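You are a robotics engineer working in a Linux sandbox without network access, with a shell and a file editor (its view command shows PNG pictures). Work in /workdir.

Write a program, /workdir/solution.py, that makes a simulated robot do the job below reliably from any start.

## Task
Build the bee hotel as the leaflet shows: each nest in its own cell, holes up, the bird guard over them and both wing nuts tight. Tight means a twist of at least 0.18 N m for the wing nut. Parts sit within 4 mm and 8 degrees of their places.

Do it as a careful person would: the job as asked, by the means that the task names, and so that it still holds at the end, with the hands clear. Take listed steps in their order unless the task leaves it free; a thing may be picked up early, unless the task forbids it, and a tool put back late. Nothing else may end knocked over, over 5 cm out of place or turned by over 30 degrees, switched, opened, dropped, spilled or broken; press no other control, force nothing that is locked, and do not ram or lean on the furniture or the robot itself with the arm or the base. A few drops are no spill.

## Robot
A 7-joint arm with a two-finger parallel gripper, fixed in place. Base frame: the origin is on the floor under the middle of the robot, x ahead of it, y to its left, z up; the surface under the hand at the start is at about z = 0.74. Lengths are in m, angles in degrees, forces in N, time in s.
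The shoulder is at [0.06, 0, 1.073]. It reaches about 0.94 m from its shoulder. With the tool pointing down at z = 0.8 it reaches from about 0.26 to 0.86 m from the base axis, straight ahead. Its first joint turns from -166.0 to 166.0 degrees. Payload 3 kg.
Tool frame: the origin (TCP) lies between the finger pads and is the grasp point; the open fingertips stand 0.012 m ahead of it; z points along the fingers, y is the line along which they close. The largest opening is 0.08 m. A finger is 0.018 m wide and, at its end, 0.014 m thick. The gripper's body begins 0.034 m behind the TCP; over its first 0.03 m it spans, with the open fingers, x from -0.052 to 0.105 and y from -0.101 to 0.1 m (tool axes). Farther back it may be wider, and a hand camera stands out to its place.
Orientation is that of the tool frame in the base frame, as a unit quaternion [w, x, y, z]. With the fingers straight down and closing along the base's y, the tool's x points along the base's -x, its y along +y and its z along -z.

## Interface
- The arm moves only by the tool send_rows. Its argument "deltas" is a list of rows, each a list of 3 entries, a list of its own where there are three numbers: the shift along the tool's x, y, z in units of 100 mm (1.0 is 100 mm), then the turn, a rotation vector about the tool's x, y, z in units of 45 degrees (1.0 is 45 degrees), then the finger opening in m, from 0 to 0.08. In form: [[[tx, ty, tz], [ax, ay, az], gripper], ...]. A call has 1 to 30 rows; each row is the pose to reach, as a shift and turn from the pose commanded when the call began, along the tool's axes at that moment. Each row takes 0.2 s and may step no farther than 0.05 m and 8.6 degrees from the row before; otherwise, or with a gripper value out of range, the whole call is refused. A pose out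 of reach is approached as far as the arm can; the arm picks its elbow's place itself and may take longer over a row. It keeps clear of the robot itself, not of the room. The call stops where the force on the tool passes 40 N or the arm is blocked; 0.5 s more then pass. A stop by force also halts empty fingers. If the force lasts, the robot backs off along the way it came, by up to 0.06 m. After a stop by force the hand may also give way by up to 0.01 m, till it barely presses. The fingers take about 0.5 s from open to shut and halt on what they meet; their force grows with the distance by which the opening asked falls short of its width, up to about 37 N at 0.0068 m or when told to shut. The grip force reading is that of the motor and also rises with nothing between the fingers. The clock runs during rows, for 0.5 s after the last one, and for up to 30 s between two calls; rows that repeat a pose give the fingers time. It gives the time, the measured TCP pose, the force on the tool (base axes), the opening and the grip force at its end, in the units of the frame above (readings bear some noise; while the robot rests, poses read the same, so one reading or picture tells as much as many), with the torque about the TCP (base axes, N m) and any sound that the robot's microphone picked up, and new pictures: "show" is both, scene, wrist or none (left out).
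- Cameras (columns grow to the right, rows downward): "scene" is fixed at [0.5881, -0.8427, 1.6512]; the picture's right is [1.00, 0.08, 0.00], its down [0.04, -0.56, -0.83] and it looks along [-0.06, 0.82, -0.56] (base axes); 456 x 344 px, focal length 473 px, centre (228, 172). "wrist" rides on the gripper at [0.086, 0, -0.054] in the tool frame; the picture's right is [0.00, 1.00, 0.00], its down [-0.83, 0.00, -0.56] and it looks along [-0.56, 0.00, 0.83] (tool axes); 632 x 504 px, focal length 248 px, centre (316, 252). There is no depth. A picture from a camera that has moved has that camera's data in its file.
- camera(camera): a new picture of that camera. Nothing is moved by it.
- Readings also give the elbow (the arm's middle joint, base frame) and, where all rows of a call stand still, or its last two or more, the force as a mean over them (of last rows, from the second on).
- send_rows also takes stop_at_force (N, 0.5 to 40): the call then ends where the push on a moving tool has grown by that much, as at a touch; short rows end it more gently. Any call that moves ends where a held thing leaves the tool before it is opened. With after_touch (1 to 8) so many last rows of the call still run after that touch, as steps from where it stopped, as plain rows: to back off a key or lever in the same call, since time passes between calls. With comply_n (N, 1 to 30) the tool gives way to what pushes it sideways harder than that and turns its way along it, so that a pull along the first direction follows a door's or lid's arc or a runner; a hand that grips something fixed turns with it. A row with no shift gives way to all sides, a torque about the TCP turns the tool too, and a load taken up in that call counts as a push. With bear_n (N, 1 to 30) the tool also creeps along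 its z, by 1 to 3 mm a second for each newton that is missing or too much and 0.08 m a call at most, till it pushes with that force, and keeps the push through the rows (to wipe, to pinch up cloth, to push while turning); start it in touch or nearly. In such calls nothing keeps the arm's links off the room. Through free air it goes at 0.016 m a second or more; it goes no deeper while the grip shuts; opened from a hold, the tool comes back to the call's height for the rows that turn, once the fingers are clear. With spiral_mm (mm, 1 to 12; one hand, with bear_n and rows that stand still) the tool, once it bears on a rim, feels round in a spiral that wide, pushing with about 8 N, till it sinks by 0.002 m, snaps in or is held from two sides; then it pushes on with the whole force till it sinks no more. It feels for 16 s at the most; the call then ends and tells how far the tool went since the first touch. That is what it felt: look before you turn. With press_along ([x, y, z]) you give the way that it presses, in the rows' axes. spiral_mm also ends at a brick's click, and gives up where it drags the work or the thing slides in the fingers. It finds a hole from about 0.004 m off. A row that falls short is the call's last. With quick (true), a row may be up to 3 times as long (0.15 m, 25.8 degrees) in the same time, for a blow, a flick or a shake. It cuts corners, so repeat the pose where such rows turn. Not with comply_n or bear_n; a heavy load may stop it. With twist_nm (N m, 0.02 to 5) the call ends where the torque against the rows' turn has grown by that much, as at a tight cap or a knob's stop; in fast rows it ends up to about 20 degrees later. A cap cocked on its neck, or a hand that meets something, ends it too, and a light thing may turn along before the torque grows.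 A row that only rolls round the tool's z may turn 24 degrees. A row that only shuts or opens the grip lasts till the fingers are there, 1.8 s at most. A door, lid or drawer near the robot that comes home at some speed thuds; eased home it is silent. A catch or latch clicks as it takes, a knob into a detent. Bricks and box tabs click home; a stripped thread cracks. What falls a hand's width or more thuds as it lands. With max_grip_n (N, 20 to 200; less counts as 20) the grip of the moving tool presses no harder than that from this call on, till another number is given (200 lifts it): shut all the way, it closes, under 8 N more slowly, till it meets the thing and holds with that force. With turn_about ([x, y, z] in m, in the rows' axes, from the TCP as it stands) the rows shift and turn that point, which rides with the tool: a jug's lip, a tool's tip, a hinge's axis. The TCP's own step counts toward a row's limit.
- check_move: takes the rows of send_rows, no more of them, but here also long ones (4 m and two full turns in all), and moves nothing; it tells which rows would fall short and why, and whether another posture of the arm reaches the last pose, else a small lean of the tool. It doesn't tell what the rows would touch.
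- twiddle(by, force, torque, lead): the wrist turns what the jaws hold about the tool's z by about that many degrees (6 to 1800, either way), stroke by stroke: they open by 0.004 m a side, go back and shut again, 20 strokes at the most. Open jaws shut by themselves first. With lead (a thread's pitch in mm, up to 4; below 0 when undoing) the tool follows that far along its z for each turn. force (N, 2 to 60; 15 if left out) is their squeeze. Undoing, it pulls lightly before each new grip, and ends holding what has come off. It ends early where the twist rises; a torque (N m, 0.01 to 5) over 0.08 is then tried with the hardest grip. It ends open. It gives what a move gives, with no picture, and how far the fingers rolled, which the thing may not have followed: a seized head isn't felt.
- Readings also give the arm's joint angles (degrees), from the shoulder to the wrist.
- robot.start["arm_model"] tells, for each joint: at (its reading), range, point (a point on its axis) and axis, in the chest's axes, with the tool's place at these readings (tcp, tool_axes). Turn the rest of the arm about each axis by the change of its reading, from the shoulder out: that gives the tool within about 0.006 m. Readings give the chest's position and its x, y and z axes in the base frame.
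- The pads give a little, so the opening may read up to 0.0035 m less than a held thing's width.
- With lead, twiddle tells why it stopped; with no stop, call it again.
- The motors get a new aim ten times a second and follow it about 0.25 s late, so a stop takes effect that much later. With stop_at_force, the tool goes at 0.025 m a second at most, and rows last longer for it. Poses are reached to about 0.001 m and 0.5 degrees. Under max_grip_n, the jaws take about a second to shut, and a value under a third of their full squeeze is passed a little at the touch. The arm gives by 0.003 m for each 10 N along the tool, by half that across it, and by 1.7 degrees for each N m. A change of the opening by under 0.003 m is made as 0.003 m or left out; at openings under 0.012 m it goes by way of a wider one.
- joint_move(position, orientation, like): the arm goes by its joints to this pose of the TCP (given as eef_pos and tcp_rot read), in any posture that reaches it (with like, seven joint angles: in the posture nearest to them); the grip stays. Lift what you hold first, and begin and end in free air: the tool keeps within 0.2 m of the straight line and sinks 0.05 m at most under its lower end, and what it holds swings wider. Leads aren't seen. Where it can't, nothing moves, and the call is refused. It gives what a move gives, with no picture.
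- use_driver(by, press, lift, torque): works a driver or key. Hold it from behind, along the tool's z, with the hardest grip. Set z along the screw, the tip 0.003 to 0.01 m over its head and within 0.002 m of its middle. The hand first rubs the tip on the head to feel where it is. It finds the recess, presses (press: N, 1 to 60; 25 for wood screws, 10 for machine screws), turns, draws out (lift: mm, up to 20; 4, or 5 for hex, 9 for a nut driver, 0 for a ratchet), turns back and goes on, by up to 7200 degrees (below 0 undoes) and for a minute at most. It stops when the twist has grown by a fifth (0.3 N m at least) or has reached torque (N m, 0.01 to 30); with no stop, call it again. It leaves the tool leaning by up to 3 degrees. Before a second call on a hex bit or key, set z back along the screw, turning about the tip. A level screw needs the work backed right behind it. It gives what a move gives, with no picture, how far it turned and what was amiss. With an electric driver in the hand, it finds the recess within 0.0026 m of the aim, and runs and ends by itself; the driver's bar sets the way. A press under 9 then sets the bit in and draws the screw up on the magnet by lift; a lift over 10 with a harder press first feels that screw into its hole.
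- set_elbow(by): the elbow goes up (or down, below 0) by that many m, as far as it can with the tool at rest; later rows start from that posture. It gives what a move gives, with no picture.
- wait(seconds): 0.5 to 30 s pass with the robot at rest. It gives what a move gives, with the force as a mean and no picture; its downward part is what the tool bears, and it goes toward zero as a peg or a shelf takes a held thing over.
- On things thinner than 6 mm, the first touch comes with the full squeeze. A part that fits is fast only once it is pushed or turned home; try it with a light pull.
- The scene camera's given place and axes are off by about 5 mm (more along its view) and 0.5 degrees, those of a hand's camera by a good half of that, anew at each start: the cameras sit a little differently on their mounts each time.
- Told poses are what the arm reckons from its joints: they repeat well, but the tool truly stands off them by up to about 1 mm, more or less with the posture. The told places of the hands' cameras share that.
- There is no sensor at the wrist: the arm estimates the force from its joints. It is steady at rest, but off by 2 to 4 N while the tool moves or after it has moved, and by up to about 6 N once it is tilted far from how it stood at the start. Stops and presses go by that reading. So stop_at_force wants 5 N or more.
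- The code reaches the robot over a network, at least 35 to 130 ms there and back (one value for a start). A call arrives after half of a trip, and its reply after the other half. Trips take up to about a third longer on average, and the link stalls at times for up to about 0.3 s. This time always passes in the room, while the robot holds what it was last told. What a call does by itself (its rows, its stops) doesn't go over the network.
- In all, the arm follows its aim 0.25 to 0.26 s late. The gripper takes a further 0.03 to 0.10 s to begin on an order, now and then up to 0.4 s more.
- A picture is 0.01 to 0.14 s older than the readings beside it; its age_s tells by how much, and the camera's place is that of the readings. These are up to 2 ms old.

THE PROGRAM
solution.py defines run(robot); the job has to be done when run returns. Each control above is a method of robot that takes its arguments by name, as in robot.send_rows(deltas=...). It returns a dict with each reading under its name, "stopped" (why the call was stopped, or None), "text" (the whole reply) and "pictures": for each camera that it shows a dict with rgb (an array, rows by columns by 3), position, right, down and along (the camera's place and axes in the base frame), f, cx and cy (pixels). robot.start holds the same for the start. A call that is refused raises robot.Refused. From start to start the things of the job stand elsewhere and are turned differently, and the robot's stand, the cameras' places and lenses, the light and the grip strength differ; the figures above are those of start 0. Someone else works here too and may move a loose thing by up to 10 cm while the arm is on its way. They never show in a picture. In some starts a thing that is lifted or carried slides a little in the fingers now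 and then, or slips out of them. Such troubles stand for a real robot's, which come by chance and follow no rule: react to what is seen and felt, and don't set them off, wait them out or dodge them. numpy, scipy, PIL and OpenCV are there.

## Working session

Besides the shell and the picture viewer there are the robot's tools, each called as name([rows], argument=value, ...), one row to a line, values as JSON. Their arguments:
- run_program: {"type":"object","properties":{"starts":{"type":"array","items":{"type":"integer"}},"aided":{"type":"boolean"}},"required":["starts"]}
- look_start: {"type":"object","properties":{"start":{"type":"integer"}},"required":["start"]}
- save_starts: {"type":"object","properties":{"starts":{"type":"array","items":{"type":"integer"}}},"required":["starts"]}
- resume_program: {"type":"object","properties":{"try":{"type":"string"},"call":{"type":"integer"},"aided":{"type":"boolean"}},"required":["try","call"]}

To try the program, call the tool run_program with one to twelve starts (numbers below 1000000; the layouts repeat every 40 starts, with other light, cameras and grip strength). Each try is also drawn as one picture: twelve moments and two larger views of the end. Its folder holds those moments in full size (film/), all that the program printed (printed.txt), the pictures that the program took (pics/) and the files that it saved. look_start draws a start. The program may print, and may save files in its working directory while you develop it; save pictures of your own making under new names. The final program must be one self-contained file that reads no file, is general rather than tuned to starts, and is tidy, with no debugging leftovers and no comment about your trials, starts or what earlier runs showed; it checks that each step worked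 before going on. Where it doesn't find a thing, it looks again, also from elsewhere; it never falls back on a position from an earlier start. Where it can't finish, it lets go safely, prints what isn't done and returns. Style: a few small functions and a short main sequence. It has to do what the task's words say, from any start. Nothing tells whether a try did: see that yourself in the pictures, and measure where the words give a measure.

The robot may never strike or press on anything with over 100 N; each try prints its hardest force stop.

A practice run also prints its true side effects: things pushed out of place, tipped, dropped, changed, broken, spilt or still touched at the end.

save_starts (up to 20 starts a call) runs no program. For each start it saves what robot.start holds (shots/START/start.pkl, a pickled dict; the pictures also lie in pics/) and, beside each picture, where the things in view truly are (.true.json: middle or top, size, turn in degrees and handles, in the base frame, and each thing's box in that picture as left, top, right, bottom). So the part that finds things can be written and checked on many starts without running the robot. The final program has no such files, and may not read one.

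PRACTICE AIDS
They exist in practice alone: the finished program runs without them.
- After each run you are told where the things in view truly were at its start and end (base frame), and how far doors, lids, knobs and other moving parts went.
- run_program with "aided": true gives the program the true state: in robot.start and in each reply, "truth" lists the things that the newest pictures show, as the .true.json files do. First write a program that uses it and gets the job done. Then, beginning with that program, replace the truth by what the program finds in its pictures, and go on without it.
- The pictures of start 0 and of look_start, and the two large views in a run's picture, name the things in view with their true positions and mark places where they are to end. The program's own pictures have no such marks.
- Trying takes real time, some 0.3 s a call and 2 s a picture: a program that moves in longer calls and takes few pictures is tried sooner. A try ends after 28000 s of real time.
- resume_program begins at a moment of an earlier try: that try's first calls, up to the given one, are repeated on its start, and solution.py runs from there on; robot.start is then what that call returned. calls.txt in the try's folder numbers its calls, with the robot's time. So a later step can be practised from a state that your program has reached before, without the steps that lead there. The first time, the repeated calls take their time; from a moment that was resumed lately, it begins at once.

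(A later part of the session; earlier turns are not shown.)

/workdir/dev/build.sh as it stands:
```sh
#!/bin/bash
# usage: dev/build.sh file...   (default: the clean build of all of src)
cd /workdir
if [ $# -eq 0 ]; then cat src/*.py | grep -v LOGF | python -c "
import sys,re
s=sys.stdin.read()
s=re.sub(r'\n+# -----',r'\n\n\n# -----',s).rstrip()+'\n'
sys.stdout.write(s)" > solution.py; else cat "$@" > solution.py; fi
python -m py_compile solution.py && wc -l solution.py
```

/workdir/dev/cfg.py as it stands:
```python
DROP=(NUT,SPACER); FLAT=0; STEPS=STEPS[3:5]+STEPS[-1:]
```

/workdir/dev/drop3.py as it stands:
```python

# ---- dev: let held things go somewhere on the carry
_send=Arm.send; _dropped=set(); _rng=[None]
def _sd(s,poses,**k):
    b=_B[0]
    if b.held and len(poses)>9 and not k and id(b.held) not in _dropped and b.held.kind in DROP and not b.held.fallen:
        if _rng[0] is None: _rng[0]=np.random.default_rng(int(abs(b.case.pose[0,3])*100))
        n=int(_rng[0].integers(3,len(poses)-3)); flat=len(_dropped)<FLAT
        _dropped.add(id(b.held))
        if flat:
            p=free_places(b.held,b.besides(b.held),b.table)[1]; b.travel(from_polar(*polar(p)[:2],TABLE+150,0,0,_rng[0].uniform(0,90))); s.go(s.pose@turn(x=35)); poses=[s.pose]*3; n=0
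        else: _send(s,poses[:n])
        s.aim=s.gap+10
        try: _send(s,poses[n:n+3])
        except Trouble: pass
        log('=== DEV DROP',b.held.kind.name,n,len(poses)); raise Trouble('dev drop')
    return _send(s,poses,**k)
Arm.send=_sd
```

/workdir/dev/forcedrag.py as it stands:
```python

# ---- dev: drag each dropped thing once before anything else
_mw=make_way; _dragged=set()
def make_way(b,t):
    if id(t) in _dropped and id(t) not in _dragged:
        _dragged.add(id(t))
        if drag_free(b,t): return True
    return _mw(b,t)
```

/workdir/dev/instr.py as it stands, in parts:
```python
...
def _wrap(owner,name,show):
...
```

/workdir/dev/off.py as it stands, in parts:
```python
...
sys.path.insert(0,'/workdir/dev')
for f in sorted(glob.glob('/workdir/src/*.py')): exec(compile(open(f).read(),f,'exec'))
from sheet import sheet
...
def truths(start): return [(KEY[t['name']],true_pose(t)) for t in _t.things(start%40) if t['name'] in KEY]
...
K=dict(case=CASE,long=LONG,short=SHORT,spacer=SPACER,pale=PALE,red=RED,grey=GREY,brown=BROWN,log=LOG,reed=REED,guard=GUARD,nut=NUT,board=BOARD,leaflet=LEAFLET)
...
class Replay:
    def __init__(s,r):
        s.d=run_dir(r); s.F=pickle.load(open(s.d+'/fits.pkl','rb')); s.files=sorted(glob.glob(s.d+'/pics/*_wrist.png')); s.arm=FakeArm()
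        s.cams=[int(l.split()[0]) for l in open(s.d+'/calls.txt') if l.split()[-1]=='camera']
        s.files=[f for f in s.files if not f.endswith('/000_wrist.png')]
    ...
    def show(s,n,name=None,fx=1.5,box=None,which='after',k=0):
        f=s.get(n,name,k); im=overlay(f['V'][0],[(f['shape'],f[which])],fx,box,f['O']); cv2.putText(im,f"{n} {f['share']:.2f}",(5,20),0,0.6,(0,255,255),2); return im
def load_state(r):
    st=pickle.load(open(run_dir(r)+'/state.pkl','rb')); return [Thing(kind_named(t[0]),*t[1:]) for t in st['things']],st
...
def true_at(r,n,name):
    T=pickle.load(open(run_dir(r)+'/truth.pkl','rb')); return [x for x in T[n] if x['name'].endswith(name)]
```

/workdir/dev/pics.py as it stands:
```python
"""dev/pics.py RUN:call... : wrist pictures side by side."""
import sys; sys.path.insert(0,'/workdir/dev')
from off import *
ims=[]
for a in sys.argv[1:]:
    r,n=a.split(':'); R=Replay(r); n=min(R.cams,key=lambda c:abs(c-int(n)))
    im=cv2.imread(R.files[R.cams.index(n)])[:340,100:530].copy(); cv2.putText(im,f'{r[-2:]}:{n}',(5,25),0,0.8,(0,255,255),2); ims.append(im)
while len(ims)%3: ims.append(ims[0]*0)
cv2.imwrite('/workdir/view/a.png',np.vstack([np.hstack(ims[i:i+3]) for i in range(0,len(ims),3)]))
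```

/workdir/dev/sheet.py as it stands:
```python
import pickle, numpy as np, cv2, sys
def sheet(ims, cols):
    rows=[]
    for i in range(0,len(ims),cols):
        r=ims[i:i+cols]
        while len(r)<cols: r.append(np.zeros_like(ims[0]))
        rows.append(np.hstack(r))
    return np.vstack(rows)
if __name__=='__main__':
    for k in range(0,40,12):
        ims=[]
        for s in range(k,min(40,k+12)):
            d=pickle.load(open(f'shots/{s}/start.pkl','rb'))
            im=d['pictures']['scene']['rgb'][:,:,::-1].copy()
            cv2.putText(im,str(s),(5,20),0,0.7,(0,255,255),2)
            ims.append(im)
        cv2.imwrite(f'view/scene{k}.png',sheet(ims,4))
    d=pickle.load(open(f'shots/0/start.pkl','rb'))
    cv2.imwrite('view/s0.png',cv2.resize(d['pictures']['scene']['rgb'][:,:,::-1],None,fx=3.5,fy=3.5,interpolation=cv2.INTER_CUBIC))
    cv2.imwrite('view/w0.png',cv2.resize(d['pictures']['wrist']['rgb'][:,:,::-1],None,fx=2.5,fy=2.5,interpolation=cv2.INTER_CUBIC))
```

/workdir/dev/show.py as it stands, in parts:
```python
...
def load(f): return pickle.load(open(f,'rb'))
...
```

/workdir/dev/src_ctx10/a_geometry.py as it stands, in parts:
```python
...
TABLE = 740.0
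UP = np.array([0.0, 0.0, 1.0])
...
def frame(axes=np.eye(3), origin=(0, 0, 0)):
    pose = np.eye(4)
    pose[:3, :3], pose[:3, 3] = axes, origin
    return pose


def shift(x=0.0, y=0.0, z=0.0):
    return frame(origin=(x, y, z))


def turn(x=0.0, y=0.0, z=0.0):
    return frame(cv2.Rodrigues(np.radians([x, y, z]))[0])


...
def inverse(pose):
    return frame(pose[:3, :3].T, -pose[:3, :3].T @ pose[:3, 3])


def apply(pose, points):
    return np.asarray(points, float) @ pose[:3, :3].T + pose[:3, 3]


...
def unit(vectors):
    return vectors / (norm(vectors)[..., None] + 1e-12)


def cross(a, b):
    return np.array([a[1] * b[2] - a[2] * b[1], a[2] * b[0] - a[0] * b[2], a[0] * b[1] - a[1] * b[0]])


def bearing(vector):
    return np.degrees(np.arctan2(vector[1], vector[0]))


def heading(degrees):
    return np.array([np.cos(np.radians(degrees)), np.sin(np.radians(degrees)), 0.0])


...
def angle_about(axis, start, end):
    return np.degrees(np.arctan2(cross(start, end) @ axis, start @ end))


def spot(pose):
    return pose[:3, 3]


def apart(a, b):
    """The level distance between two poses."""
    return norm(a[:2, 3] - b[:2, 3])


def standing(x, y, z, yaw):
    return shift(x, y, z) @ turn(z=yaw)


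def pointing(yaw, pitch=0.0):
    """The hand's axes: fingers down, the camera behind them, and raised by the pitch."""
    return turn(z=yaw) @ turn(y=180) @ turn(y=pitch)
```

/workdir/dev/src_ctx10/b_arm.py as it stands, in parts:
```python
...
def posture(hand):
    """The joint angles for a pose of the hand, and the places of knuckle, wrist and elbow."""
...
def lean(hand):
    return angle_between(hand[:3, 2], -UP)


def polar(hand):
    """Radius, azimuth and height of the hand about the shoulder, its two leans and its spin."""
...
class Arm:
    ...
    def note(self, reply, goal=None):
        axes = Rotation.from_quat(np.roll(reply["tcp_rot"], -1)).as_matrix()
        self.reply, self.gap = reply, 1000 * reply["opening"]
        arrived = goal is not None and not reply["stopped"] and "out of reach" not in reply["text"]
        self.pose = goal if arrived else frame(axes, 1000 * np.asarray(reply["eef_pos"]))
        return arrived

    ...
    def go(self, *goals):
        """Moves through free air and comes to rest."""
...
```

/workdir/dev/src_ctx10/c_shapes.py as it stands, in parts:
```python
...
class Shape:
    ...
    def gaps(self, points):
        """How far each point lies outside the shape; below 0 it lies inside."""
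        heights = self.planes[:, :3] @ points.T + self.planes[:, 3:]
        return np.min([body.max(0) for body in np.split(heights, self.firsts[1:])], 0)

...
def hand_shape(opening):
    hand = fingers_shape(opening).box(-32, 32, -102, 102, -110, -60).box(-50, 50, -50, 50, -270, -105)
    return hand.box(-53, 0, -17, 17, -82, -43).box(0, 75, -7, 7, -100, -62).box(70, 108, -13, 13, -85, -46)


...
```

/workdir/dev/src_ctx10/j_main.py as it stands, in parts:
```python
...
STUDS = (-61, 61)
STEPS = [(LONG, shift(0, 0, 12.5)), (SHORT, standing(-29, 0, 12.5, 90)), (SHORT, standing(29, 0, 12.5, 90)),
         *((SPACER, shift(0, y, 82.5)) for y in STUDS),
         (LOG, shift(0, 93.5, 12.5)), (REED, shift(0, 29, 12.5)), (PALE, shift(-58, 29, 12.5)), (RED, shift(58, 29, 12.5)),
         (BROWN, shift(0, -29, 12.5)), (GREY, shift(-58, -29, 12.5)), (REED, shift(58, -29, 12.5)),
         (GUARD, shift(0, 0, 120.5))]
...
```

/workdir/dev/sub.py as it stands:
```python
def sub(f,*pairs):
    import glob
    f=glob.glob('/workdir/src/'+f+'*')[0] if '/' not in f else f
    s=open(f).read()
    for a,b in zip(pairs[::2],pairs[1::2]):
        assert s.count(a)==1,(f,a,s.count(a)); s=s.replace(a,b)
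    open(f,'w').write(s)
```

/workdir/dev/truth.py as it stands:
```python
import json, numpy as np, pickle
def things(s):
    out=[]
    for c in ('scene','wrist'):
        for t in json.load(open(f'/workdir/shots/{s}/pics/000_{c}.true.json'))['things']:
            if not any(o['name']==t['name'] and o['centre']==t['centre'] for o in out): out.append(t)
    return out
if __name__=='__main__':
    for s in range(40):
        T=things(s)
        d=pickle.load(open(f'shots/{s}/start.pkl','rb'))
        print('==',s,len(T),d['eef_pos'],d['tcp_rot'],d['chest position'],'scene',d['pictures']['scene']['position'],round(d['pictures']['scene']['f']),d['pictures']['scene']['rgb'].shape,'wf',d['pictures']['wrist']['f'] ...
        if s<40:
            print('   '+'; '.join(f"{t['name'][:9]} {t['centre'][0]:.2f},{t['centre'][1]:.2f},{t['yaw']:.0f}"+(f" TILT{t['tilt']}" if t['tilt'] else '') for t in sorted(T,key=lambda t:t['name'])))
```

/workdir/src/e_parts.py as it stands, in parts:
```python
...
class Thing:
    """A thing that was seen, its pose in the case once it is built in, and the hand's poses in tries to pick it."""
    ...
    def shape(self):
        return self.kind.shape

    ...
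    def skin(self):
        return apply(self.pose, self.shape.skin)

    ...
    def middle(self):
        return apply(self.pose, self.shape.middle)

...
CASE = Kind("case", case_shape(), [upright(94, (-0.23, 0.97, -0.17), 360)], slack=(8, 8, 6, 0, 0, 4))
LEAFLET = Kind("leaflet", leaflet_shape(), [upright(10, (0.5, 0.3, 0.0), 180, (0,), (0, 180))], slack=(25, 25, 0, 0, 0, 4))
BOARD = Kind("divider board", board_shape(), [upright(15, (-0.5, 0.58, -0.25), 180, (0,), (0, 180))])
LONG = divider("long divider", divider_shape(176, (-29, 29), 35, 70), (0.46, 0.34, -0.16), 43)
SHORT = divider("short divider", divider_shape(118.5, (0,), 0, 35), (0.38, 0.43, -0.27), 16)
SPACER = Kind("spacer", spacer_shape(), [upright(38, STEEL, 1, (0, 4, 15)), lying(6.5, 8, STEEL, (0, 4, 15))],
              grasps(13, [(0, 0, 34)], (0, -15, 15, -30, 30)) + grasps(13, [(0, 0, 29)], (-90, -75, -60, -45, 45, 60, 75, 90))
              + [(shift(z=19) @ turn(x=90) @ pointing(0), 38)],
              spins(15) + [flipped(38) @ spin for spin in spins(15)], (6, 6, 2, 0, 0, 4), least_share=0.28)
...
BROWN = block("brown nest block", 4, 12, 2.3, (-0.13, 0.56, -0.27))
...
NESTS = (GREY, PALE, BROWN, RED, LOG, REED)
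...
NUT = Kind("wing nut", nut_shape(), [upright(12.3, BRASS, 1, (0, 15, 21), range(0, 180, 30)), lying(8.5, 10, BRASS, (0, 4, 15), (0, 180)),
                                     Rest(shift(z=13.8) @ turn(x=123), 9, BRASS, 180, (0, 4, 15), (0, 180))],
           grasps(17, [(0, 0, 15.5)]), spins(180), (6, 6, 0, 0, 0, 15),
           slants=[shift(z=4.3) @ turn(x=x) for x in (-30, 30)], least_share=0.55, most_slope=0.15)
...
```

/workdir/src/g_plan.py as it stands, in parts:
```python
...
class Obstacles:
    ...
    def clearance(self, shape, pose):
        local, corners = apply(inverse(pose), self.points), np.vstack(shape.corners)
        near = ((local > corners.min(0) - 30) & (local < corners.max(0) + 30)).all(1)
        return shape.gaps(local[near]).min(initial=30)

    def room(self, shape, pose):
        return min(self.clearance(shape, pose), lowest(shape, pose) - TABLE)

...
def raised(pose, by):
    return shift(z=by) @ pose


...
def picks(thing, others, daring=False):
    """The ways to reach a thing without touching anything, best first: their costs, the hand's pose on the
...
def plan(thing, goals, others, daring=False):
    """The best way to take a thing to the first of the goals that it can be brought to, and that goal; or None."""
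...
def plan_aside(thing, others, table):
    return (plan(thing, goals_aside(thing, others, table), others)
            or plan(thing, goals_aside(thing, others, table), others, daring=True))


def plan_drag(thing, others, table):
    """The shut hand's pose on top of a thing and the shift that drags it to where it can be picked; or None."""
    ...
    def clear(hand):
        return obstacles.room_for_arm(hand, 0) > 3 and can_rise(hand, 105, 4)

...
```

```bash
cd /workdir && grep "^\[\(520\|542\|543\|215\|230\)\]   CALL" runs/050_start23/log.txt; python dev/pics.py 050_start23:515 050_start23:518 050_start23:525 050_start23:527 050_start23:529 050_start23:547
```

```text
[215]   CALL send_rows {'stop_at_force': 8.0} | eef_pos: [0.7147, 0.146, 0.7693] ; ft_force: [-0.4, -1.7, 0.7] ; opening: 0.0247 ; j: [60.7, 61.1, -46.4, 105.6, -18.2, 19.3, -76.2] ; the forearm leant on something, up to 44 N ; hardest press of base, trunk or arm so far: 43 N ; stops so far: 1 ; stopped in row 6: the arm was blocked (forearm on something outside);  is now the
[230]   CALL send_rows {} | eef_pos: [0.7114, 0.1479, 0.7929] ; ft_force: [-0.3, -3.0, 2.3] ; opening: 0.0247 ; j: [68.7, 64.4, -53.0, 109.0, 4.9, 17.3, -95.7] ; the forearm leant on something, up to 45 N ; hardest press of base, trunk or arm so far: 43 N ; stops so far: 2 ; stopped in row 2: the arm was blocked (forearm on something outside);  is now the 
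[520]   CALL send_rows {'stop_at_force': 8.0} | eef_pos: [0.5069, 0.463, 0.8436] ; ft_force: [-0.9, -1.4, 0.9] ; opening: 0.0509 ; j: [60.7, 36.6, -19.5, 103.0, 36.2, 49.0, -119.3] ; hardest press of base, trunk or arm so far: 43 N ; stops so far: 2 ; stopped in row 9: the force on the tool changed by as much as was asked;  now lies on the row's line, as far along as the tool
[542]   CALL send_rows {'stop_at_force': 8.0} | eef_pos: [0.239, 0.5528, 0.8722] ; ft_force: [-1.5, 0.0, 2.7] ; opening: 0.0388 ; j: [71.4, 27.9, -7.1, 110.6, 37.3, 59.8, -125.3] ; hardest press of base, trunk or arm so far: 43 N ; stops so far: 2 ; stopped in row 22: the force on the tool changed by as much as was asked;  now lies on the row's line, as far along as the tool 
[543]   CALL send_rows {} | eef_pos: [0.239, 0.5528, 0.8723] ; ft_force: [-1.6, 0.2, 2.2] ; mean force: [-1.64, 0.16, 2.31] ; opening: 0.0467 ; j: [71.4, 27.9, -7.1, 110.6, 37.3, 59.8, -125.3] ; heard: thud ; hardest press of base, trunk or arm so far: 43 N ; stops so far: 2
```

View /workdir/view/a.png

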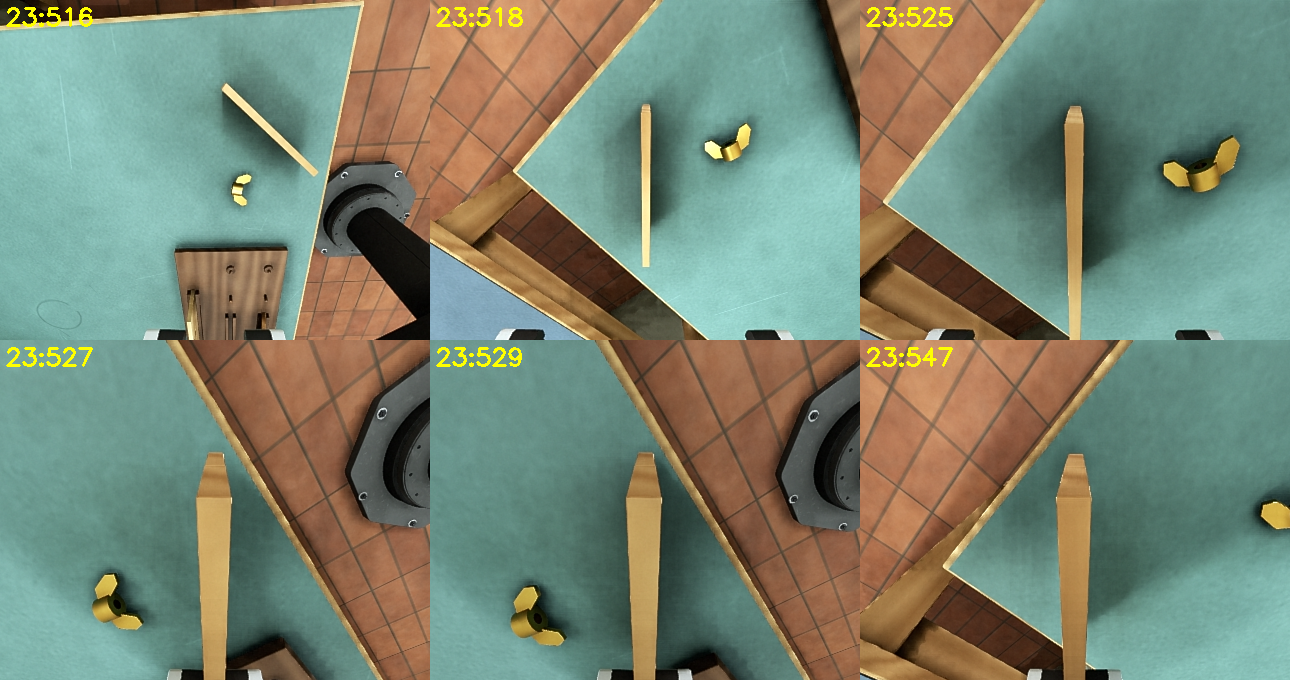

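```bash
cd /workdir && sed -i "s|s.files=sorted(glob.glob(s.d+'/pics/\*_wrist.png'))|s.files=sorted(glob.glob(s.d+'/pics/*_wrist.png'),key=lambda f:int(os.path.basename(f).split('_')[0]))|" dev/off.py && cat > /tmp/t.py <<'EOF'
exec(open('/workdir/dev/off.py').read())
S=pickle.load(open(glob.glob('/workdir/shots/23/start.pkl')[0],'rb')); M=S['arm_model']; print({k:(v if k!='joints' else v[0]) for k,v in M.items()} if isinstance(M,dict) else M[0])
def fk(j):
    T=np.eye(4); pts=[]
    for q,m in zip(j,M['joints']):
        p=1000*np.array(m['point']); pts.append(apply(T,p)); a=np.array(m['axis'])*(q-m['at']); T=T@shift(*p)@turn(*a)@shift(*-p)
    c=1000*np.array(S['chest position']); H=shift(*c)@T@frame(np.array(M['tool_axes']).T,1000*np.array(M['tcp']))
    return np.array(pts)+c,H
for j,tag in (([60.7, 61.1, -46.4, 105.6, -18.2, 19.3, -76.2],'23:215'),([68.7, 64.4, -53.0, 109.0, 4.9, 17.3, -95.7],'23:230'),([97.7, 78.8, -16.5, 51.4, -31.6, 12.9, -115.8],'81:223')):
    pts,H=fk(j); print(tag,spot(H)); print(pts[3:].round(0)); print(' model',posture(H)[0].round(0)); print(posture(H)[1].round(0))
# drift statistics
import collections
a=[]
for d in glob.glob('/workdir/runs/04[78]*'):
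    a+=[j[2][2] for j in pickle.load(open(d+'/joints.pkl','rb'))]
print(np.percentile(np.abs(a),[25,50,75,90,99]))
EOF
python /tmp/t.py; python dev/pics.py 050_start23:210 050_start23:212 050_start23:220 050_start23:515 050_start23:518 050_start23:527
```

```text
{'at': [77.71, -3.55, 7.72, 122.75, 0.55, 60.79, 85.1], 'range': [[-164.0, 164.0], [-99.0, 99.0], [-164.0, 164.0], [6.0, 174.0], [-164.0, 164.0], [-33.0, 179.0], [-209.0, 119.0]], 'point': [[0.06, 0.0, 0.0], [0.06, 0.0, 0.0], [0.0558, -0.0191, 0.3154], [0.0624, 0.063, 0.3205], [0.0934, 0.4371, 0.2049], [0.0934, 0.4371, 0.2049], [0.1008, 0.5247, 0.0979]], 'axis': [[0.0, 0.0, 1.0], [-0.9771, 0.2129, 0.0], [-0.0132, -0.0605, 0.9981], [-0.9968, 0.08, -0.0083], [0.0739, 0.8695, -0.4883], [-0.9964, 0.0847, 0.0001], [-0.0001, -0.0003, -1.0]], 'slides': [False, False, False, False, False, False, False], 'tcp': [0.1008, 0.5247, -0.0021], 'tool_axes': [[-1.0, -0.0008, 0.0001], [-0.0008, 1.0, -0.0003], [-0.0001, -0.0003, -1.0]]}Traceback (most recent call last):
  File "/tmp/t.py", line 10, in <module>
    pts,H=fk(j); print(tag,spot(H)); print(pts[3:].round(0)); print(' model',posture(H)[0].round(0)); print(posture(H)[1].round(0))
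          ~~^^^
  File "/tmp/t.py", line 5, in fk
    for q,m in zip(j,M['joints']):
                     ~^^^^^^^^^^
KeyError: 'joints'
```

View /workdir/view/a.png

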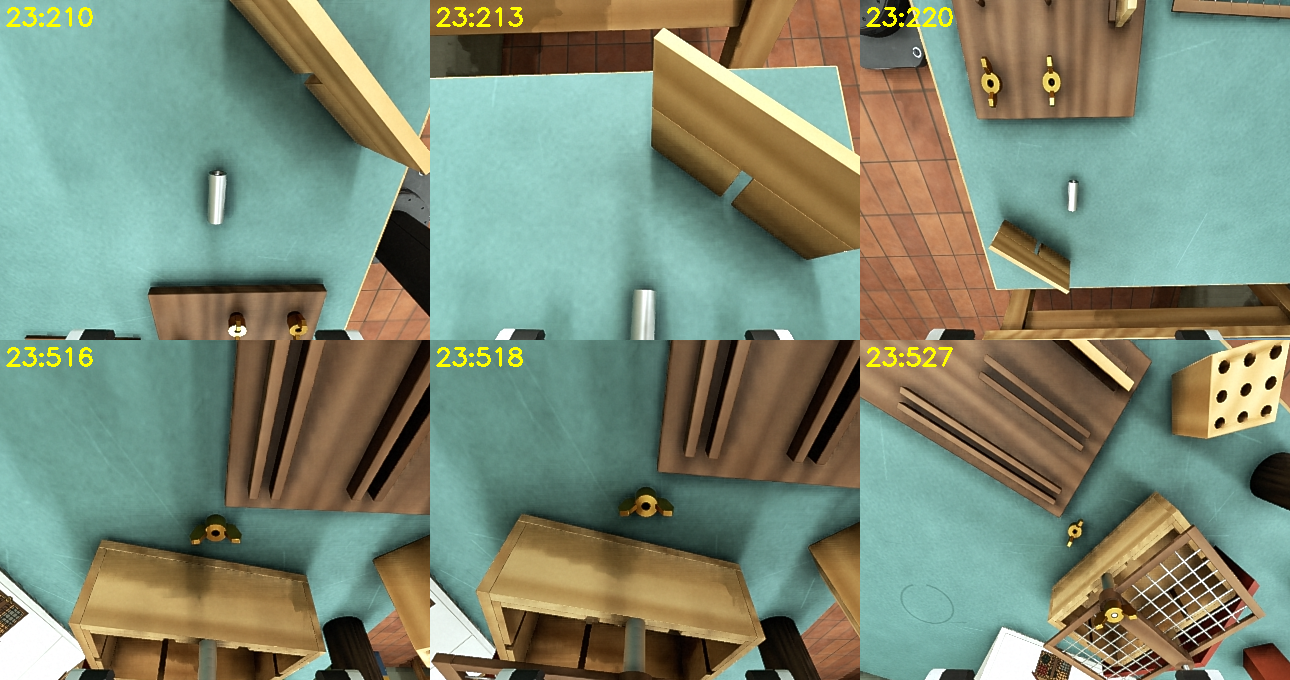

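```bash
cd /workdir && python - <<'EOF'
s=open('/tmp/t.py').read()
s=s.replace("print({k:(v if k!='joints' else v[0]) for k,v in M.items()} if isinstance(M,dict) else M[0])","")
s=s.replace("for q,m in zip(j,M['joints']):","for q,m in zip(j,[dict(point=a,axis=b,at=c) for a,b,c in zip(M['point'],M['axis'],M['at'])]):")
open('/tmp/t.py','w').write(s)
EOF
python /tmp/t.py
```

```text
23:215 [715.09 145.98 769.16]
[[ 261.  236. 1176.]
 [ 563.  193.  928.]
 [ 563.  193.  928.]
 [ 669.  200.  839.]]
 model [ 19.  47.   0. 100. -76.  43. -47.]
[[ 620.  259.  914.]
 [ 596.  185.  956.]
 [ 330.   93. 1231.]]
23:230 [711.88 148.58 792.87]
[[ 233.  262. 1165.]
 [ 545.  204.  933.]
 [ 545.  204.  933.]
 [ 665.  201.  864.]]
 model [ 19.  43.   0. 103. -75.  42. -50.]
[[ 614.  257.  940.]
 [ 590.  181.  979.]
 [ 320.   89. 1249.]]
81:223 [ 61.29 868.83 764.88]
[[  40.  326. 1057.]
 [  64.  677.  882.]
 [  64.  677.  882.]
 [  34.  804.  836.]]
 model [ 88.  80.   0.  44. -50.  20. -98.]
[[   4.  734.  911.]
 [  79.  690.  900.]
 [  69.  325. 1046.]]
[  7.9   17.4   32.    55.23 132.66]
```

```bash
cd /workdir && cat > /tmp/e.py <<'EOF'
import sys; sys.path.insert(0,'dev')
from sub import sub
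sub('b_', '''"""The joint angles for a pose of the hand, and the places of knuckle, wrist and elbow."""''',
 '''"""The joint angles for a pose of the hand, and the places of knuckle, wrist, the wrist's bulge and elbow."""''',
 '''    joints = [bearing(out), 75.4 - np.degrees(upper), 0.0, np.degrees(upper - lower) + 14.6,
              angle_about(fore, cross(UP, out), unit(cross(fore, fingers))),
''','''    hinge = unit(cross(fore, fingers))
    joints = [bearing(out), 75.4 - np.degrees(upper), 0.0, np.degrees(upper - lower) + 14.6, angle_about(fore, cross(UP, out), hinge),
''', "np.array([knuckle, wrist, elbow])", "np.array([knuckle, wrist, wrist + 65 * hinge, elbow])",
'''    def feel(self, goal''','''    def raise_elbow(self):
        """Lifts an elbow that has sagged to one side back to where the plans reckon with it."""
        sag = posture(self.pose)[1][-1, 2] - 1000 * self.reply["elbow"][2]
        if sag > 12:
            self.note(self.robot.set_elbow(by=sag / 1000), self.pose)

    def feel(self, goal''')
sub('h_', '''                arm.go(*corners)
''','''                arm.go(*corners)
                if lean(goal) > 25:
                    arm.raise_elbow()
''')
sub('g_', '''        return min(arm, self.room(hand_shape(round(opening)), hand))
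''','''        return min(arm, self.room(hand_shape(round(opening)), hand))

    def open_above(self, hand, opening):
        return all(self.clearance(hand_shape(round(opening)), raised(hand, by)) > 1 for by in range(20, 121, 20))
''',
'''            if room > 1.2:
''','''            if room > 1.2 and obstacles.open_above(raised(hand, rise), width + 12):
''',
'''    hands = [hand for hand in hands if clear(hand)]''','''    hands = [hand for hand in hands if clear(hand) and obstacles.open_above(hand, 0)]''',
'''    yield from (goal for goal in nearer if thing.fallen or apart(goal, thing.pose) > 70)
''','''    for goal in nearer:
        if (thing.fallen or apart(goal, thing.pose) > 70) and picks(Thing(kind, standing(*spot(goal)[:2], TABLE, bearing(goal[:3, 0]))), others):
            yield goal
''')
sub('e_', "least_share=0.55, most_slope=0.15)", "drop=9, least_share=0.55, most_slope=0.15)")
EOF
python /tmp/e.py; cat dev/tplan.py | head -40; grep -n "NUT.grasps\|NUT.spare" src/*.py
```

```text
"""Offline planning check with true poses."""
import sys; sys.path.insert(0,'/workdir/dev')
from off import *
L=pickle.load(open('data/layouts.pkl','rb'))
def world(s):
    T=truths(s); th=[Thing(K[n],p) for n,p in T]
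    for y in (-61.5,-119.5):
        p=dict(T)['long']@shift(128,y,6)
        if not any(t.kind is NUT and apart(t.pose,p)<10 for t in th): th.append(Thing(NUT,p))
    th.append(Thing(BOARD,dict(T)['long']@shift(z=-15))); th.append(Thing(LEAFLET,L[s%40]['leaflet']))
    return th,next(t for t in th if t.kind is CASE)
def sim(s):
    th,case=world(s); notes=[]
    for kind,seat in STEPS:
        loose=[t for t in th if t.kind is kind and t.seat is None]
        if not loose: notes.append(f'no {kind.name}'); continue
        for k in range(4):
            done=False
            for t in loose:
                o=[x for x in th if x is not t]; w=plan(t,case.pose@seat,o)
                if w:
                    h=t.pose@w[0]@w[1]; st=setting(kind,w[1],case.pose@seat,Obstacles(o))
                    if lean(h)>16 or st[2]>25: notes.append(f'{kind.name[:6]} lean{lean(h):.0f} rise{st[2]}')
                    t.pose=case.pose@seat; t.seat=seat; done=True; break
            if done: break
            nests=sorted([x for x in th if x.kind.width==50 and x.seat is None and x not in loose],key=lambda x:apart(x.pose,loose[0].pose))
            for t in [*loose,*nests[:2]]:
                o=[x for x in th if x is not t]; pl=free_place(t,o,L[s%40]['table']); w=plan(t,pl,o) or (t in loose and plan(t,pl,o,ASKEW))
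                if w: notes.append(f'[{kind.name[:6]}: aside {t.kind.name[:6]} lean{lean(t.pose@w[0]@w[1]):.0f} skew{six_of(w[2])[3:].round()}]'); t.pose=pl; break
            else: notes.append(f'!!STUCK {kind.name}'); break
        if not done: notes.append(f'!!FAIL {kind.name} at {spot(loose[0].pose).round(0)} r={polar(loose[0].pose)[0]:.0f}'); loose[0].pose=case.pose@seat; loose[0].seat=seat
    return notes
if __name__=='__main__':
    for s in map(int,sys.argv[1:]):
        t=time.time(); print(s,'; '.join(sim(s)),f'({time.time()-t:.0f}s)',flush=True)
src/e_parts.py:136:NUT.spare_grasps = grasps(17, [(0, 0, 15.5)], (-15, 15, -30, 30, -45, 45))
src/e_parts.py:137:NUT.spare_grasps += grasps(39, [(0, 0, 15)], (*range(-165, 61, 15), 135, 150, 165), 90)
src/e_parts.py:138:NUT.grasps += grasps(39, [(0, 0, 15)], (75, 90, 105, 120), 90)
src/e_parts.py:139:NUT.grasps += [(shift(z=7.5) @ turn(x=90) @ pointing(yaw, pitch), 17) for yaw, pitch in product((0, 180), (-18, 0, 18))]
src/i_handle.py:236:    arm, twist, (grasp, width) = bench.arm, 0.0, NUT.grasps[0]
```

```bash
cd /workdir && cat > dev/tplan.py <<'EOF'
"""Offline planning check with true poses over the layouts."""
import sys; exec(open('/workdir/dev/off.py').read().replace("/workdir/src/",sys.argv[1]+'/'))
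L=pickle.load(open('data/layouts.pkl','rb'))
def world(s):
    T=truths(s); th=[Thing(K[n],p) for n,p in T]
    for y in (-61.5,-119.5):
        p=dict(T)['long']@shift(128,y,6)
        if not any(t.kind is NUT and apart(t.pose,p)<10 for t in th): th.append(Thing(NUT,p))
    th.append(Thing(BOARD,dict(T)['long']@shift(z=-15))); th.append(Thing(LEAFLET,L[s%40]['leaflet']))
    return th,next(t for t in th if t.kind is CASE)
def sim(s):
    th,case=world(s); notes=[]; table=L[s]['table']
    for kind,seat in STEPS+[(NUT,shift(0,y,142)) for y in STUDS]:
        loose=[t for t in th if t.kind is kind and t.seat is None]; done=False
        if not loose: continue
        for k in range(5):
            for t in loose:
                o=[x for x in th if x is not t]; w=not done and plan(t,[case.pose@seat],o)
                if w: t.pose=case.pose@seat; t.seat=seat; done=True
            if done: break
            t=loose[0]; o=[x for x in th if x is not t]; w=plan_aside(t,o,table)
            if not w:
                tall=sorted([x for x in o if x.kind in (*NESTS,LONG,SHORT,SPACER) and x.seat is None],key=lambda x:x.shape.gaps(apply(inverse(x.pose),[t.middle]))[0])
                for c,x in enumerate(tall[:4]):
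                    w=plan_aside(t,[y for y in o if y not in tall[:c+1]],table) and plan_aside(x,[y for y in th if y is not x],table)
                    if w: t=x; break
            if w: notes.append(f'{kind.name[:5]}>{t.kind.name[:5]}'); t.pose=w[1]
            else: break
        if not done: notes.append(f'!!FAIL {kind.name}'); loose[0].pose=case.pose@seat; loose[0].seat=seat
    return notes
for s in range(40):
    n=sim(s)
    if n: print(s,' '.join(n),end=' | ',flush=True)
print()
EOF
export OMP_NUM_THREADS=1 OPENBLAS_NUM_THREADS=1; (timeout 560 python dev/tplan.py /workdir/dev/src_ctx10 > /tmp/old.txt 2>&1 &); time timeout 560 python dev/tplan.py /workdir/src > /tmp/new.txt 2>&1; cat /tmp/old.txt; echo; cat /tmp/new.txt
```

```text
1 space>nest  brown>brown | 3 space>space | 15 brown>brown | 35 bird >bird  | 

1 space>nest  brown>brown | 3 space>space | 15 brown>brown | 35 bird >bird  | 
real	4m51.070s
user	4m49.759s
sys	0m0.480s
```

```bash
cd /workdir && awk -F'[][]' '($2>=163 && $2<=166)||($2>=176 && $2<=180)||($2>=190 && $2<=200)' runs/050_start23/log.txt | cut -c1-150 | grep -v "NONE"| head -30; cat > /tmp/t.py <<'EOF'
exec(open('/workdir/dev/off.py').read())
R=Replay('050_start23'); ims=[]
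for n in (166,178,180,192):
    n=min(R.cams,key=lambda c:abs(c-n))
    try:
        print(n,true_at('050_start23',n,'spacer')); ims.append(R.show(n,'spacer',3,(110,110)))
    except Exception as e: print(n,e)
cv2.imwrite('/workdir/view/a.png',np.hstack(ims))
EOF
python /tmp/t.py | cut -c1-330
```

```text
[163]   find spacer (array([531., 332., 761.]), np.float64(0.0)) [(0.1, 0.39, 0.51), (0.05, 0.2, 0.5), (0.05, 0.15, 0.56)]
[163] === dragged spacer False to [531.05 332.3  761.5 ] (2.2s)
[163]  plan spacer [581.42  35.14 768.5   -0.     0.   184.66] g [-5. -7. 19.] w 38 goal [679.7   10.61 746.5 ] up 0.0 (7.3s)
[166]    fit spacer  0.44 [ 3.16  1.23  0.    0.   -0.    1.26] [166]
[166]  TROUBLE in set_aside : the spacer is not where it was
[166]  TROUBLE in build_in : the spacer is not where it was
[177]    fit spacer  0.37 [-1.73  0.64  0.    0.    0.    0.75] [177]
[179]   feel True left [0. 0. 0.] 
[180]    pose off [ 0.83 -0.27 -0.35  0.09 -0.16 -0.27]
[180]    fit spacer  0.00 [ 0. -0.  0.  0. -0. -0.] [180]
[180]  TROUBLE in set_aside : the spacer is not where it was
[180]  TROUBLE in build_in : the spacer is not where it was
[191]    pose off [ 0.4  -0.7  -0.48  0.23  0.17 -0.12]
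[191]    fit spacer  0.36 [-1.6  -0.04  0.    0.    0.    2.02] [191]
[193]   feel True left [0. 0. 0.] 
[194]    fit spacer  0.50 [2.81 0.75 0.   0.   0.   5.67] [194]
[194]    fit spacer  0.44 [ 0.67 -0.13  0.    0.   -0.   -0.72] [194, 191]
[196]   feel True left [ 0. -0.  0.] 
[197]   grip 0 gap 37.6 f 23.3 
166 [{'name': 'spacer', 'centre': [0.478, 0.501, 0.842], 'size': [0.013, 0.013, 0.038], 'yaw': -92.0, 'tilt': 0, 'foot_top_z': [0.823, 0.861]}, {'name': 'spacer', 'centre': [0.533, 0.334, 0.761], 'size': [0.013, 0.013, 0.038], 'yaw': 39.0, 'tilt': 90, 'foot_top_z': [0.753, 0.77]}]
177 [{'name': 'spacer', 'centre': [0.478, 0.501, 0.842], 'size': [0.013, 0.013, 0.038], 'yaw': -92.0, 'tilt': 0, 'foot_top_z': [0.823, 0.861]}, {'name': 'spacer', 'centre': [0.533, 0.334, 0.761], 'size': [0.013, 0.013, 0.038], 'yaw': 39.0, 'tilt': 90, 'foot_top_z': [0.753, 0.77]}]
180 [{'name': 'spacer', 'centre': [0.478, 0.501, 0.842], 'size': [0.013, 0.013, 0.038], 'yaw': -92.0, 'tilt': 0, 'foot_top_z': [0.823, 0.861]}]
191 [{'name': 'spacer', 'centre': [0.478, 0.501, 0.842], 'size': [0.013, 0.013, 0.038], 'yaw': -92.0, 'tilt': 0, 'foot_top_z': [0.823, 0.861]}, {'name': 'spacer', 'centre': [0.533, 0.334, 0.761], 'size': [0.013, 0.013, 0.038], 'yaw': 39.0, 'tilt': 90, 'foot_top_z': [0.753, 0.77]}]
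```

View /workdir/view/a.png

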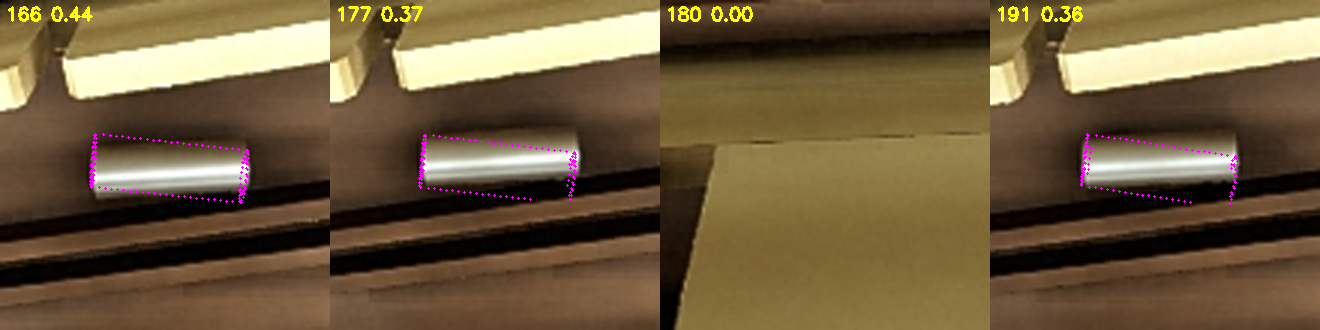

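```bash
cd /workdir && cat > /tmp/e.py <<'EOF'
import sys; sys.path.insert(0,'dev')
from sub import sub
sub('g_', '''    top = shift(*thing.middle[:2], thing.skin[:, 2].max())
    hands = [top @ pointing(yaw, pitch) @ shift(9 * np.sign(pitch), 0, -12)
             for pitch, yaw in product((0, -15, 15, -30, 30, -45, 45), range(0, 360, 15))]
''','''    crest = thing.skin[thing.skin[:, 2] > thing.skin[:, 2].max() - 1]
    places = [crest.mean(0), *(0.3 * crest.mean(0) + 0.7 * crest[np.argmax(crest @ heading(way))] for way in range(0, 360, 90))]
    hands = [shift(*place) @ pointing(yaw, pitch) @ shift(9 * np.sign(pitch), 0, -12)
             for place, pitch, yaw in product(places, (0, -15, 15, -30, 30, -45, 45), range(0, 360, 15))]
''')
EOF
python /tmp/e.py; cat > /tmp/t.py <<'EOF'
exec(open('/workdir/dev/off.py').read())
things,st=load_state('048_start81'); t=next(t for t in things if t.kind is BROWN); x=true_at('048_start81',281,'brown nest block')[0]; print(x)
for yaw in (x['yaw'],x['yaw']+90):
    t.pose=standing(375,831,765,yaw)@turn(x=90)@shift(z=-45); o=[y for y in things if y is not t and not y.lost]; t0=time.time()
    d=plan_drag(t,o,st['table']); print(bool(plan_aside(t,o,st['table'])),d and (polar(d[0]),d[1]),time.time()-t0)
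EOF
python /tmp/t.py; cat >> dev/instr.py <<'EOF'
_wrap(Arm,'raise_elbow',lambda r,s:f'  elbow {s.reply["elbow"]} model {posture(s.pose)[1][-1].round(0)} j3 {s.reply["joint angles"][2]} {"SET" if "set_elbow"==_J[-1][1] else ""}')
EOF
echo 'DROP=(NUT,); FLAT=0; STEPS=STEPS[:5]+STEPS[-1:]' > dev/cfg.py; dev/build.sh src/*.py dev/instr.py dev/drop3.py dev/forcedrag.py dev/cfg.py
```

```text
{'name': 'brown nest block', 'centre': [0.375, 0.831, 0.765], 'size': [0.05, 0.05, 0.09], 'yaw': -20.0, 'tilt': 90, 'foot_top_z': [0.74, 0.79]}
True (array([886.72,  69.19, 804.85,  15.99, -42.06,  20.81]), array([-21.59, -20.83,   0.  ])) 1.6603994369506836
False (array([886.72,  69.19, 804.85,  15.99, -42.06,  20.81]), array([-93.57, -90.24,   0.  ])) 1.9140129089355469
1765 solution.py
```

run_program(starts=[2,6,13,25], aided=true)

```text
start 2: the program ran to its end; ended at 865 s after 478 calls; force stops 0; side effects: none; picture: runs/051_start2/film.png
truly, at the start (base frame, m): bee hotel case middle [0.468, 0.384, 0.814], turned -128.0 degrees; long divider middle [0.577, 0.124, 0.79], turned -44.0 degrees; short divider middle [0.514, 0.099, 0.79], turned -44.0 degrees; spacer middle [0.637, 0.262, 0.759], turned -32.0 degrees; short divider middle [0.474, 0.057, 0.79], turned -44.0 degrees; spacer middle [0.665, 0.011, 0.774], turned -24.0 degrees; pale nest block middle [0.175, 0.412, 0.785], turned -52.0 degrees; reed bundle middle [0.104, 0.582, 0.785], turned 31.0 degrees; red nest block middle [0.289, 0.51, 0.785], turned -132.0 degrees; grey nest block middle [0.386, 0.572, 0.785], turned 47.0 degrees; brown nest block middle [0.288, 0.311, 0.785], turned 49.0 degrees; reed bundle middle [0.357, 0.232, 0.785], turned 11.0 degrees; nest log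 middle [0.187, 0.661, 0.785], turned 53.0 degrees; bird guard middle [0.806, 0.281, 0.748], turned 148.0 degrees; wing nut middle [0.626, -0.009, 0.772], turned -44.0 degrees; wing nut middle [0.586, -0.051, 0.772], turned -44.0 degrees
truly, at the end (base frame, m): bee hotel case middle [0.448, 0.368, 0.814], turned -151.0 degrees; long divider middle [0.431, 0.399, 0.788], turned -151.0 degrees; short divider middle [0.406, 0.385, 0.788], turned -61.0 degrees; spacer middle [0.46, 0.346, 0.842], turned -61.0 degrees; short divider middle [0.457, 0.413, 0.788], turned -61.0 degrees; spacer middle [0.402, 0.452, 0.842], turned 6.0 degrees; pale nest block middle [0.175, 0.412, 0.785], turned -52.0 degrees; reed bundle middle [0.104, 0.582, 0.785], turned 31.0 degrees; red nest block middle [0.289, 0.51, 0.785], turned -132.0 degrees; grey nest block middle [0.386, 0.572, 0.785], turned 47.0 degrees; brown nest block middle [0.288, 0.311, 0.785], turned 49.0 degrees; reed bundle middle [0.357, 0.232, 0.785], turned 11.0 degrees; nest log middle [0.187, 0.661, 0.785], turned 53.0 degrees; bird guard middle [0.431, 0.399, 0.869], turned -151.0 degrees; wing nut middle [0.461, 0.346, 0.888], turned 1.0 degrees; wing nut middle [0.402, 0.453, 0.888], turned 4.0 degrees
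The bee hotel is built and both wing nuts are tight.

start 6: the program ran to its end; ended at 776 s after 422 calls; force stops 0; side effects: none; picture: runs/051_start6/film.png
truly, at the start (base frame, m): bee hotel case middle [0.379, 0.487, 0.814], turned -48.0 degrees; long divider middle [0.497, 0.196, 0.79], turned -45.0 degrees; short divider middle [0.434, 0.171, 0.79], turned -45.0 degrees; spacer middle [0.606, 0.396, 0.759], turned 90.0 degrees; short divider middle [0.393, 0.13, 0.79], turned -45.0 degrees; spacer middle [0.276, 0.314, 0.759], turned -76.0 degrees; pale nest block middle [0.04, 0.667, 0.785], turned 171.0 degrees; reed bundle middle [0.207, 0.366, 0.785], turned 19.0 degrees; red nest block middle [0.038, 0.802, 0.785], turned -133.0 degrees; grey nest block middle [0.226, 0.625, 0.785], turned 15.0 degrees; brown nest block middle [0.112, 0.743, 0.785], turned 32.0 degrees; reed bundle middle [0.164, 0.559, 0.785], turned -160.0 degrees; nest log middle [0.128, 0.441, 0.785], turned -141.0 degrees; bird guard middle [0.601, 0.28, 0.748], turned -50.0 degrees; wing nut middle [0.544, 0.061, 0.772], turned -45.0 degrees; wing nut middle [0.503, 0.02, 0.772], turned -45.0 degrees
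truly, at the end (base frame, m): bee hotel case middle [0.415, 0.474, 0.814], turned 26.0 degrees; long divider middle [0.43, 0.443, 0.788], turned 26.0 degrees; short divider middle [0.456, 0.455, 0.788], turned -64.0 degrees; short divider middle [0.404, 0.43, 0.788], turned -64.0 degrees; spacer middle [0.456, 0.388, 0.842], turned 37.0 degrees; pale nest block middle [0.04, 0.667, 0.785], turned 171.0 degrees; reed bundle middle [0.207, 0.366, 0.785], turned 19.0 degrees; red nest block middle [0.038, 0.802, 0.785], turned -133.0 degrees; grey nest block middle [0.226, 0.625, 0.785], turned 15.0 degrees; brown nest block middle [0.112, 0.743, 0.785], turned 32.0 degrees; reed bundle middle [0.164, 0.559, 0.785], turned -160.0 degrees; nest log middle [0.128, 0.441, 0.785], turned -141.0 degrees; bird guard middle [0.43, 0.443, 0.869], turned 25.0 degrees; wing nut middle [0.404, 0.497, 0.888], turned -15.0 degrees; wing nut middle [0.457, 0.388, 0.888], turned -1.0 degrees; leaflet middle [0.592, 0.674, 0.873], turned -55.0 degrees
The bee hotel is built and both wing nuts are tight.

start 13: the program ran to its end; ended at 1016 s after 558 calls; force stops 0; side effects: none; picture: runs/051_start13/film.png
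truly, at the start (base frame, m): bee hotel case middle [0.397, 0.575, 0.814], turned -51.0 degrees; long divider middle [0.507, 0.331, 0.79], turned -40.0 degrees; short divider middle [0.446, 0.301, 0.79], turned -40.0 degrees; spacer middle [0.509, 0.289, 0.774], turned -51.0 degrees; short divider middle [0.408, 0.257, 0.79], turned -40.0 degrees; spacer middle [0.242, 0.4, 0.759], turned 88.0 degrees; pale nest block middle [0.27, 0.789, 0.785], turned -139.0 degrees; reed bundle middle [0.107, 0.755, 0.785], turned 81.0 degrees; red nest block middle [-0.078, 0.796, 0.785], turned -30.0 degrees; grey nest block middle [0.063, 0.631, 0.785], turned 24.0 degrees; brown nest block middle [0.148, 0.837, 0.785], turned -112.0 degrees; reed bundle middle [0.218, 0.728, 0.785], turned 60.0 degrees; nest log middle [0.183, 0.52, 0.785], turned 127.0 degrees; bird guard middle [0.668, 0.389, 0.748], turned -52.0 degrees; wing nut middle [0.565, 0.201, 0.772], turned -40.0 degrees; wing nut middle [0.527, 0.156, 0.772], turned -40.0 degrees
truly, at the end (base frame, m): bee hotel case middle [0.397, 0.556, 0.814], turned -63.0 degrees; long divider middle [0.365, 0.539, 0.788], turned -63.0 degrees; short divider middle [0.352, 0.565, 0.788], turned -153.0 degrees; short divider middle [0.379, 0.514, 0.788], turned -153.0 degrees; grey nest block middle [0.063, 0.631, 0.785], turned 24.0 degrees; brown nest block middle [0.148, 0.837, 0.785], turned -112.0 degrees; nest log middle [0.183, 0.52, 0.785], turned 127.0 degrees; bird guard middle [0.366, 0.541, 0.869], turned -63.0 degrees; wing nut middle [0.311, 0.512, 0.888], turned -150.0 degrees; wing nut middle [0.462, 0.453, 0.751], turned -154.0 degrees; divider board middle [0.495, 0.27, 0.754], turned -41.0 degrees
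Not finished: the hand can't get at the wing nut. Not built in: nest log, pale nest block, red nest block, grey nest block, brown nest block, reed bundle, reed bundle, wing nut.

start 25: the program ran to its end; ended at 993 s after 504 calls; force stops 0; side effects: none; picture: runs/051_start25/film.png
truly, at the start (base frame, m): bee hotel case middle [0.457, 0.487, 0.814], turned 47.0 degrees; long divider middle [0.604, 0.181, 0.79], turned -45.0 degrees; short divider middle [0.54, 0.156, 0.79], turned -45.0 degrees; spacer middle [0.389, 0.233, 0.759], turned 83.0 degrees; short divider middle [0.5, 0.115, 0.79], turned -45.0 degrees; spacer middle [0.762, 0.248, 0.762], turned -140.0 degrees; pale nest block middle [0.107, 0.8, 0.785], turned 46.0 degrees; reed bundle middle [0.212, 0.511, 0.785], turned 115.0 degrees; red nest block middle [0.37, 0.643, 0.785], turned 88.0 degrees; grey nest block middle [0.277, 0.401, 0.785], turned -84.0 degrees; brown nest block middle [0.264, 0.752, 0.785], turned 158.0 degrees; reed bundle middle [0.153, 0.654, 0.785], turned -133.0 degrees; nest log middle [0.088, 0.56, 0.785], turned 13.0 degrees; bird guard middle [0.719, 0.29, 0.748], turned -34.0 degrees; wing nut middle [0.652, 0.047, 0.772], turned -45.0 degrees; wing nut middle [0.611, 0.006, 0.772], turned -45.0 degrees
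truly, at the end (base frame, m): bee hotel case middle [0.396, 0.539, 0.814], turned 31.0 degrees; long divider middle [0.414, 0.508, 0.788], turned -150.0 degrees; short divider middle [0.438, 0.523, 0.788], turned -59.0 degrees; spacer middle [0.444, 0.455, 0.842], turned 86.0 degrees; short divider middle [0.389, 0.494, 0.788], turned -59.0 degrees; spacer middle [0.383, 0.56, 0.842], turned -125.0 degrees; pale nest block middle [0.107, 0.8, 0.785], turned 46.0 degrees; reed bundle middle [0.212, 0.511, 0.785], turned 115.0 degrees; red nest block middle [0.37, 0.654, 0.785], turned 86.0 degrees; grey nest block middle [0.277, 0.401, 0.785], turned -84.0 degrees; brown nest block middle [0.264, 0.752, 0.785], turned 158.0 degrees; reed bundle middle [0.153, 0.654, 0.785], turned -133.0 degrees; nest log middle [0.088, 0.56, 0.785], turned 13.0 degrees; bird guard middle [0.414, 0.508, 0.869], turned 30.0 degrees; wing nut middle [0.383, 0.561, 0.888], turned -173.0 degrees; wing nut middle [0.445, 0.456, 0.888], turned -176.0 degrees
The bee hotel is built and both wing nuts are tight.
```

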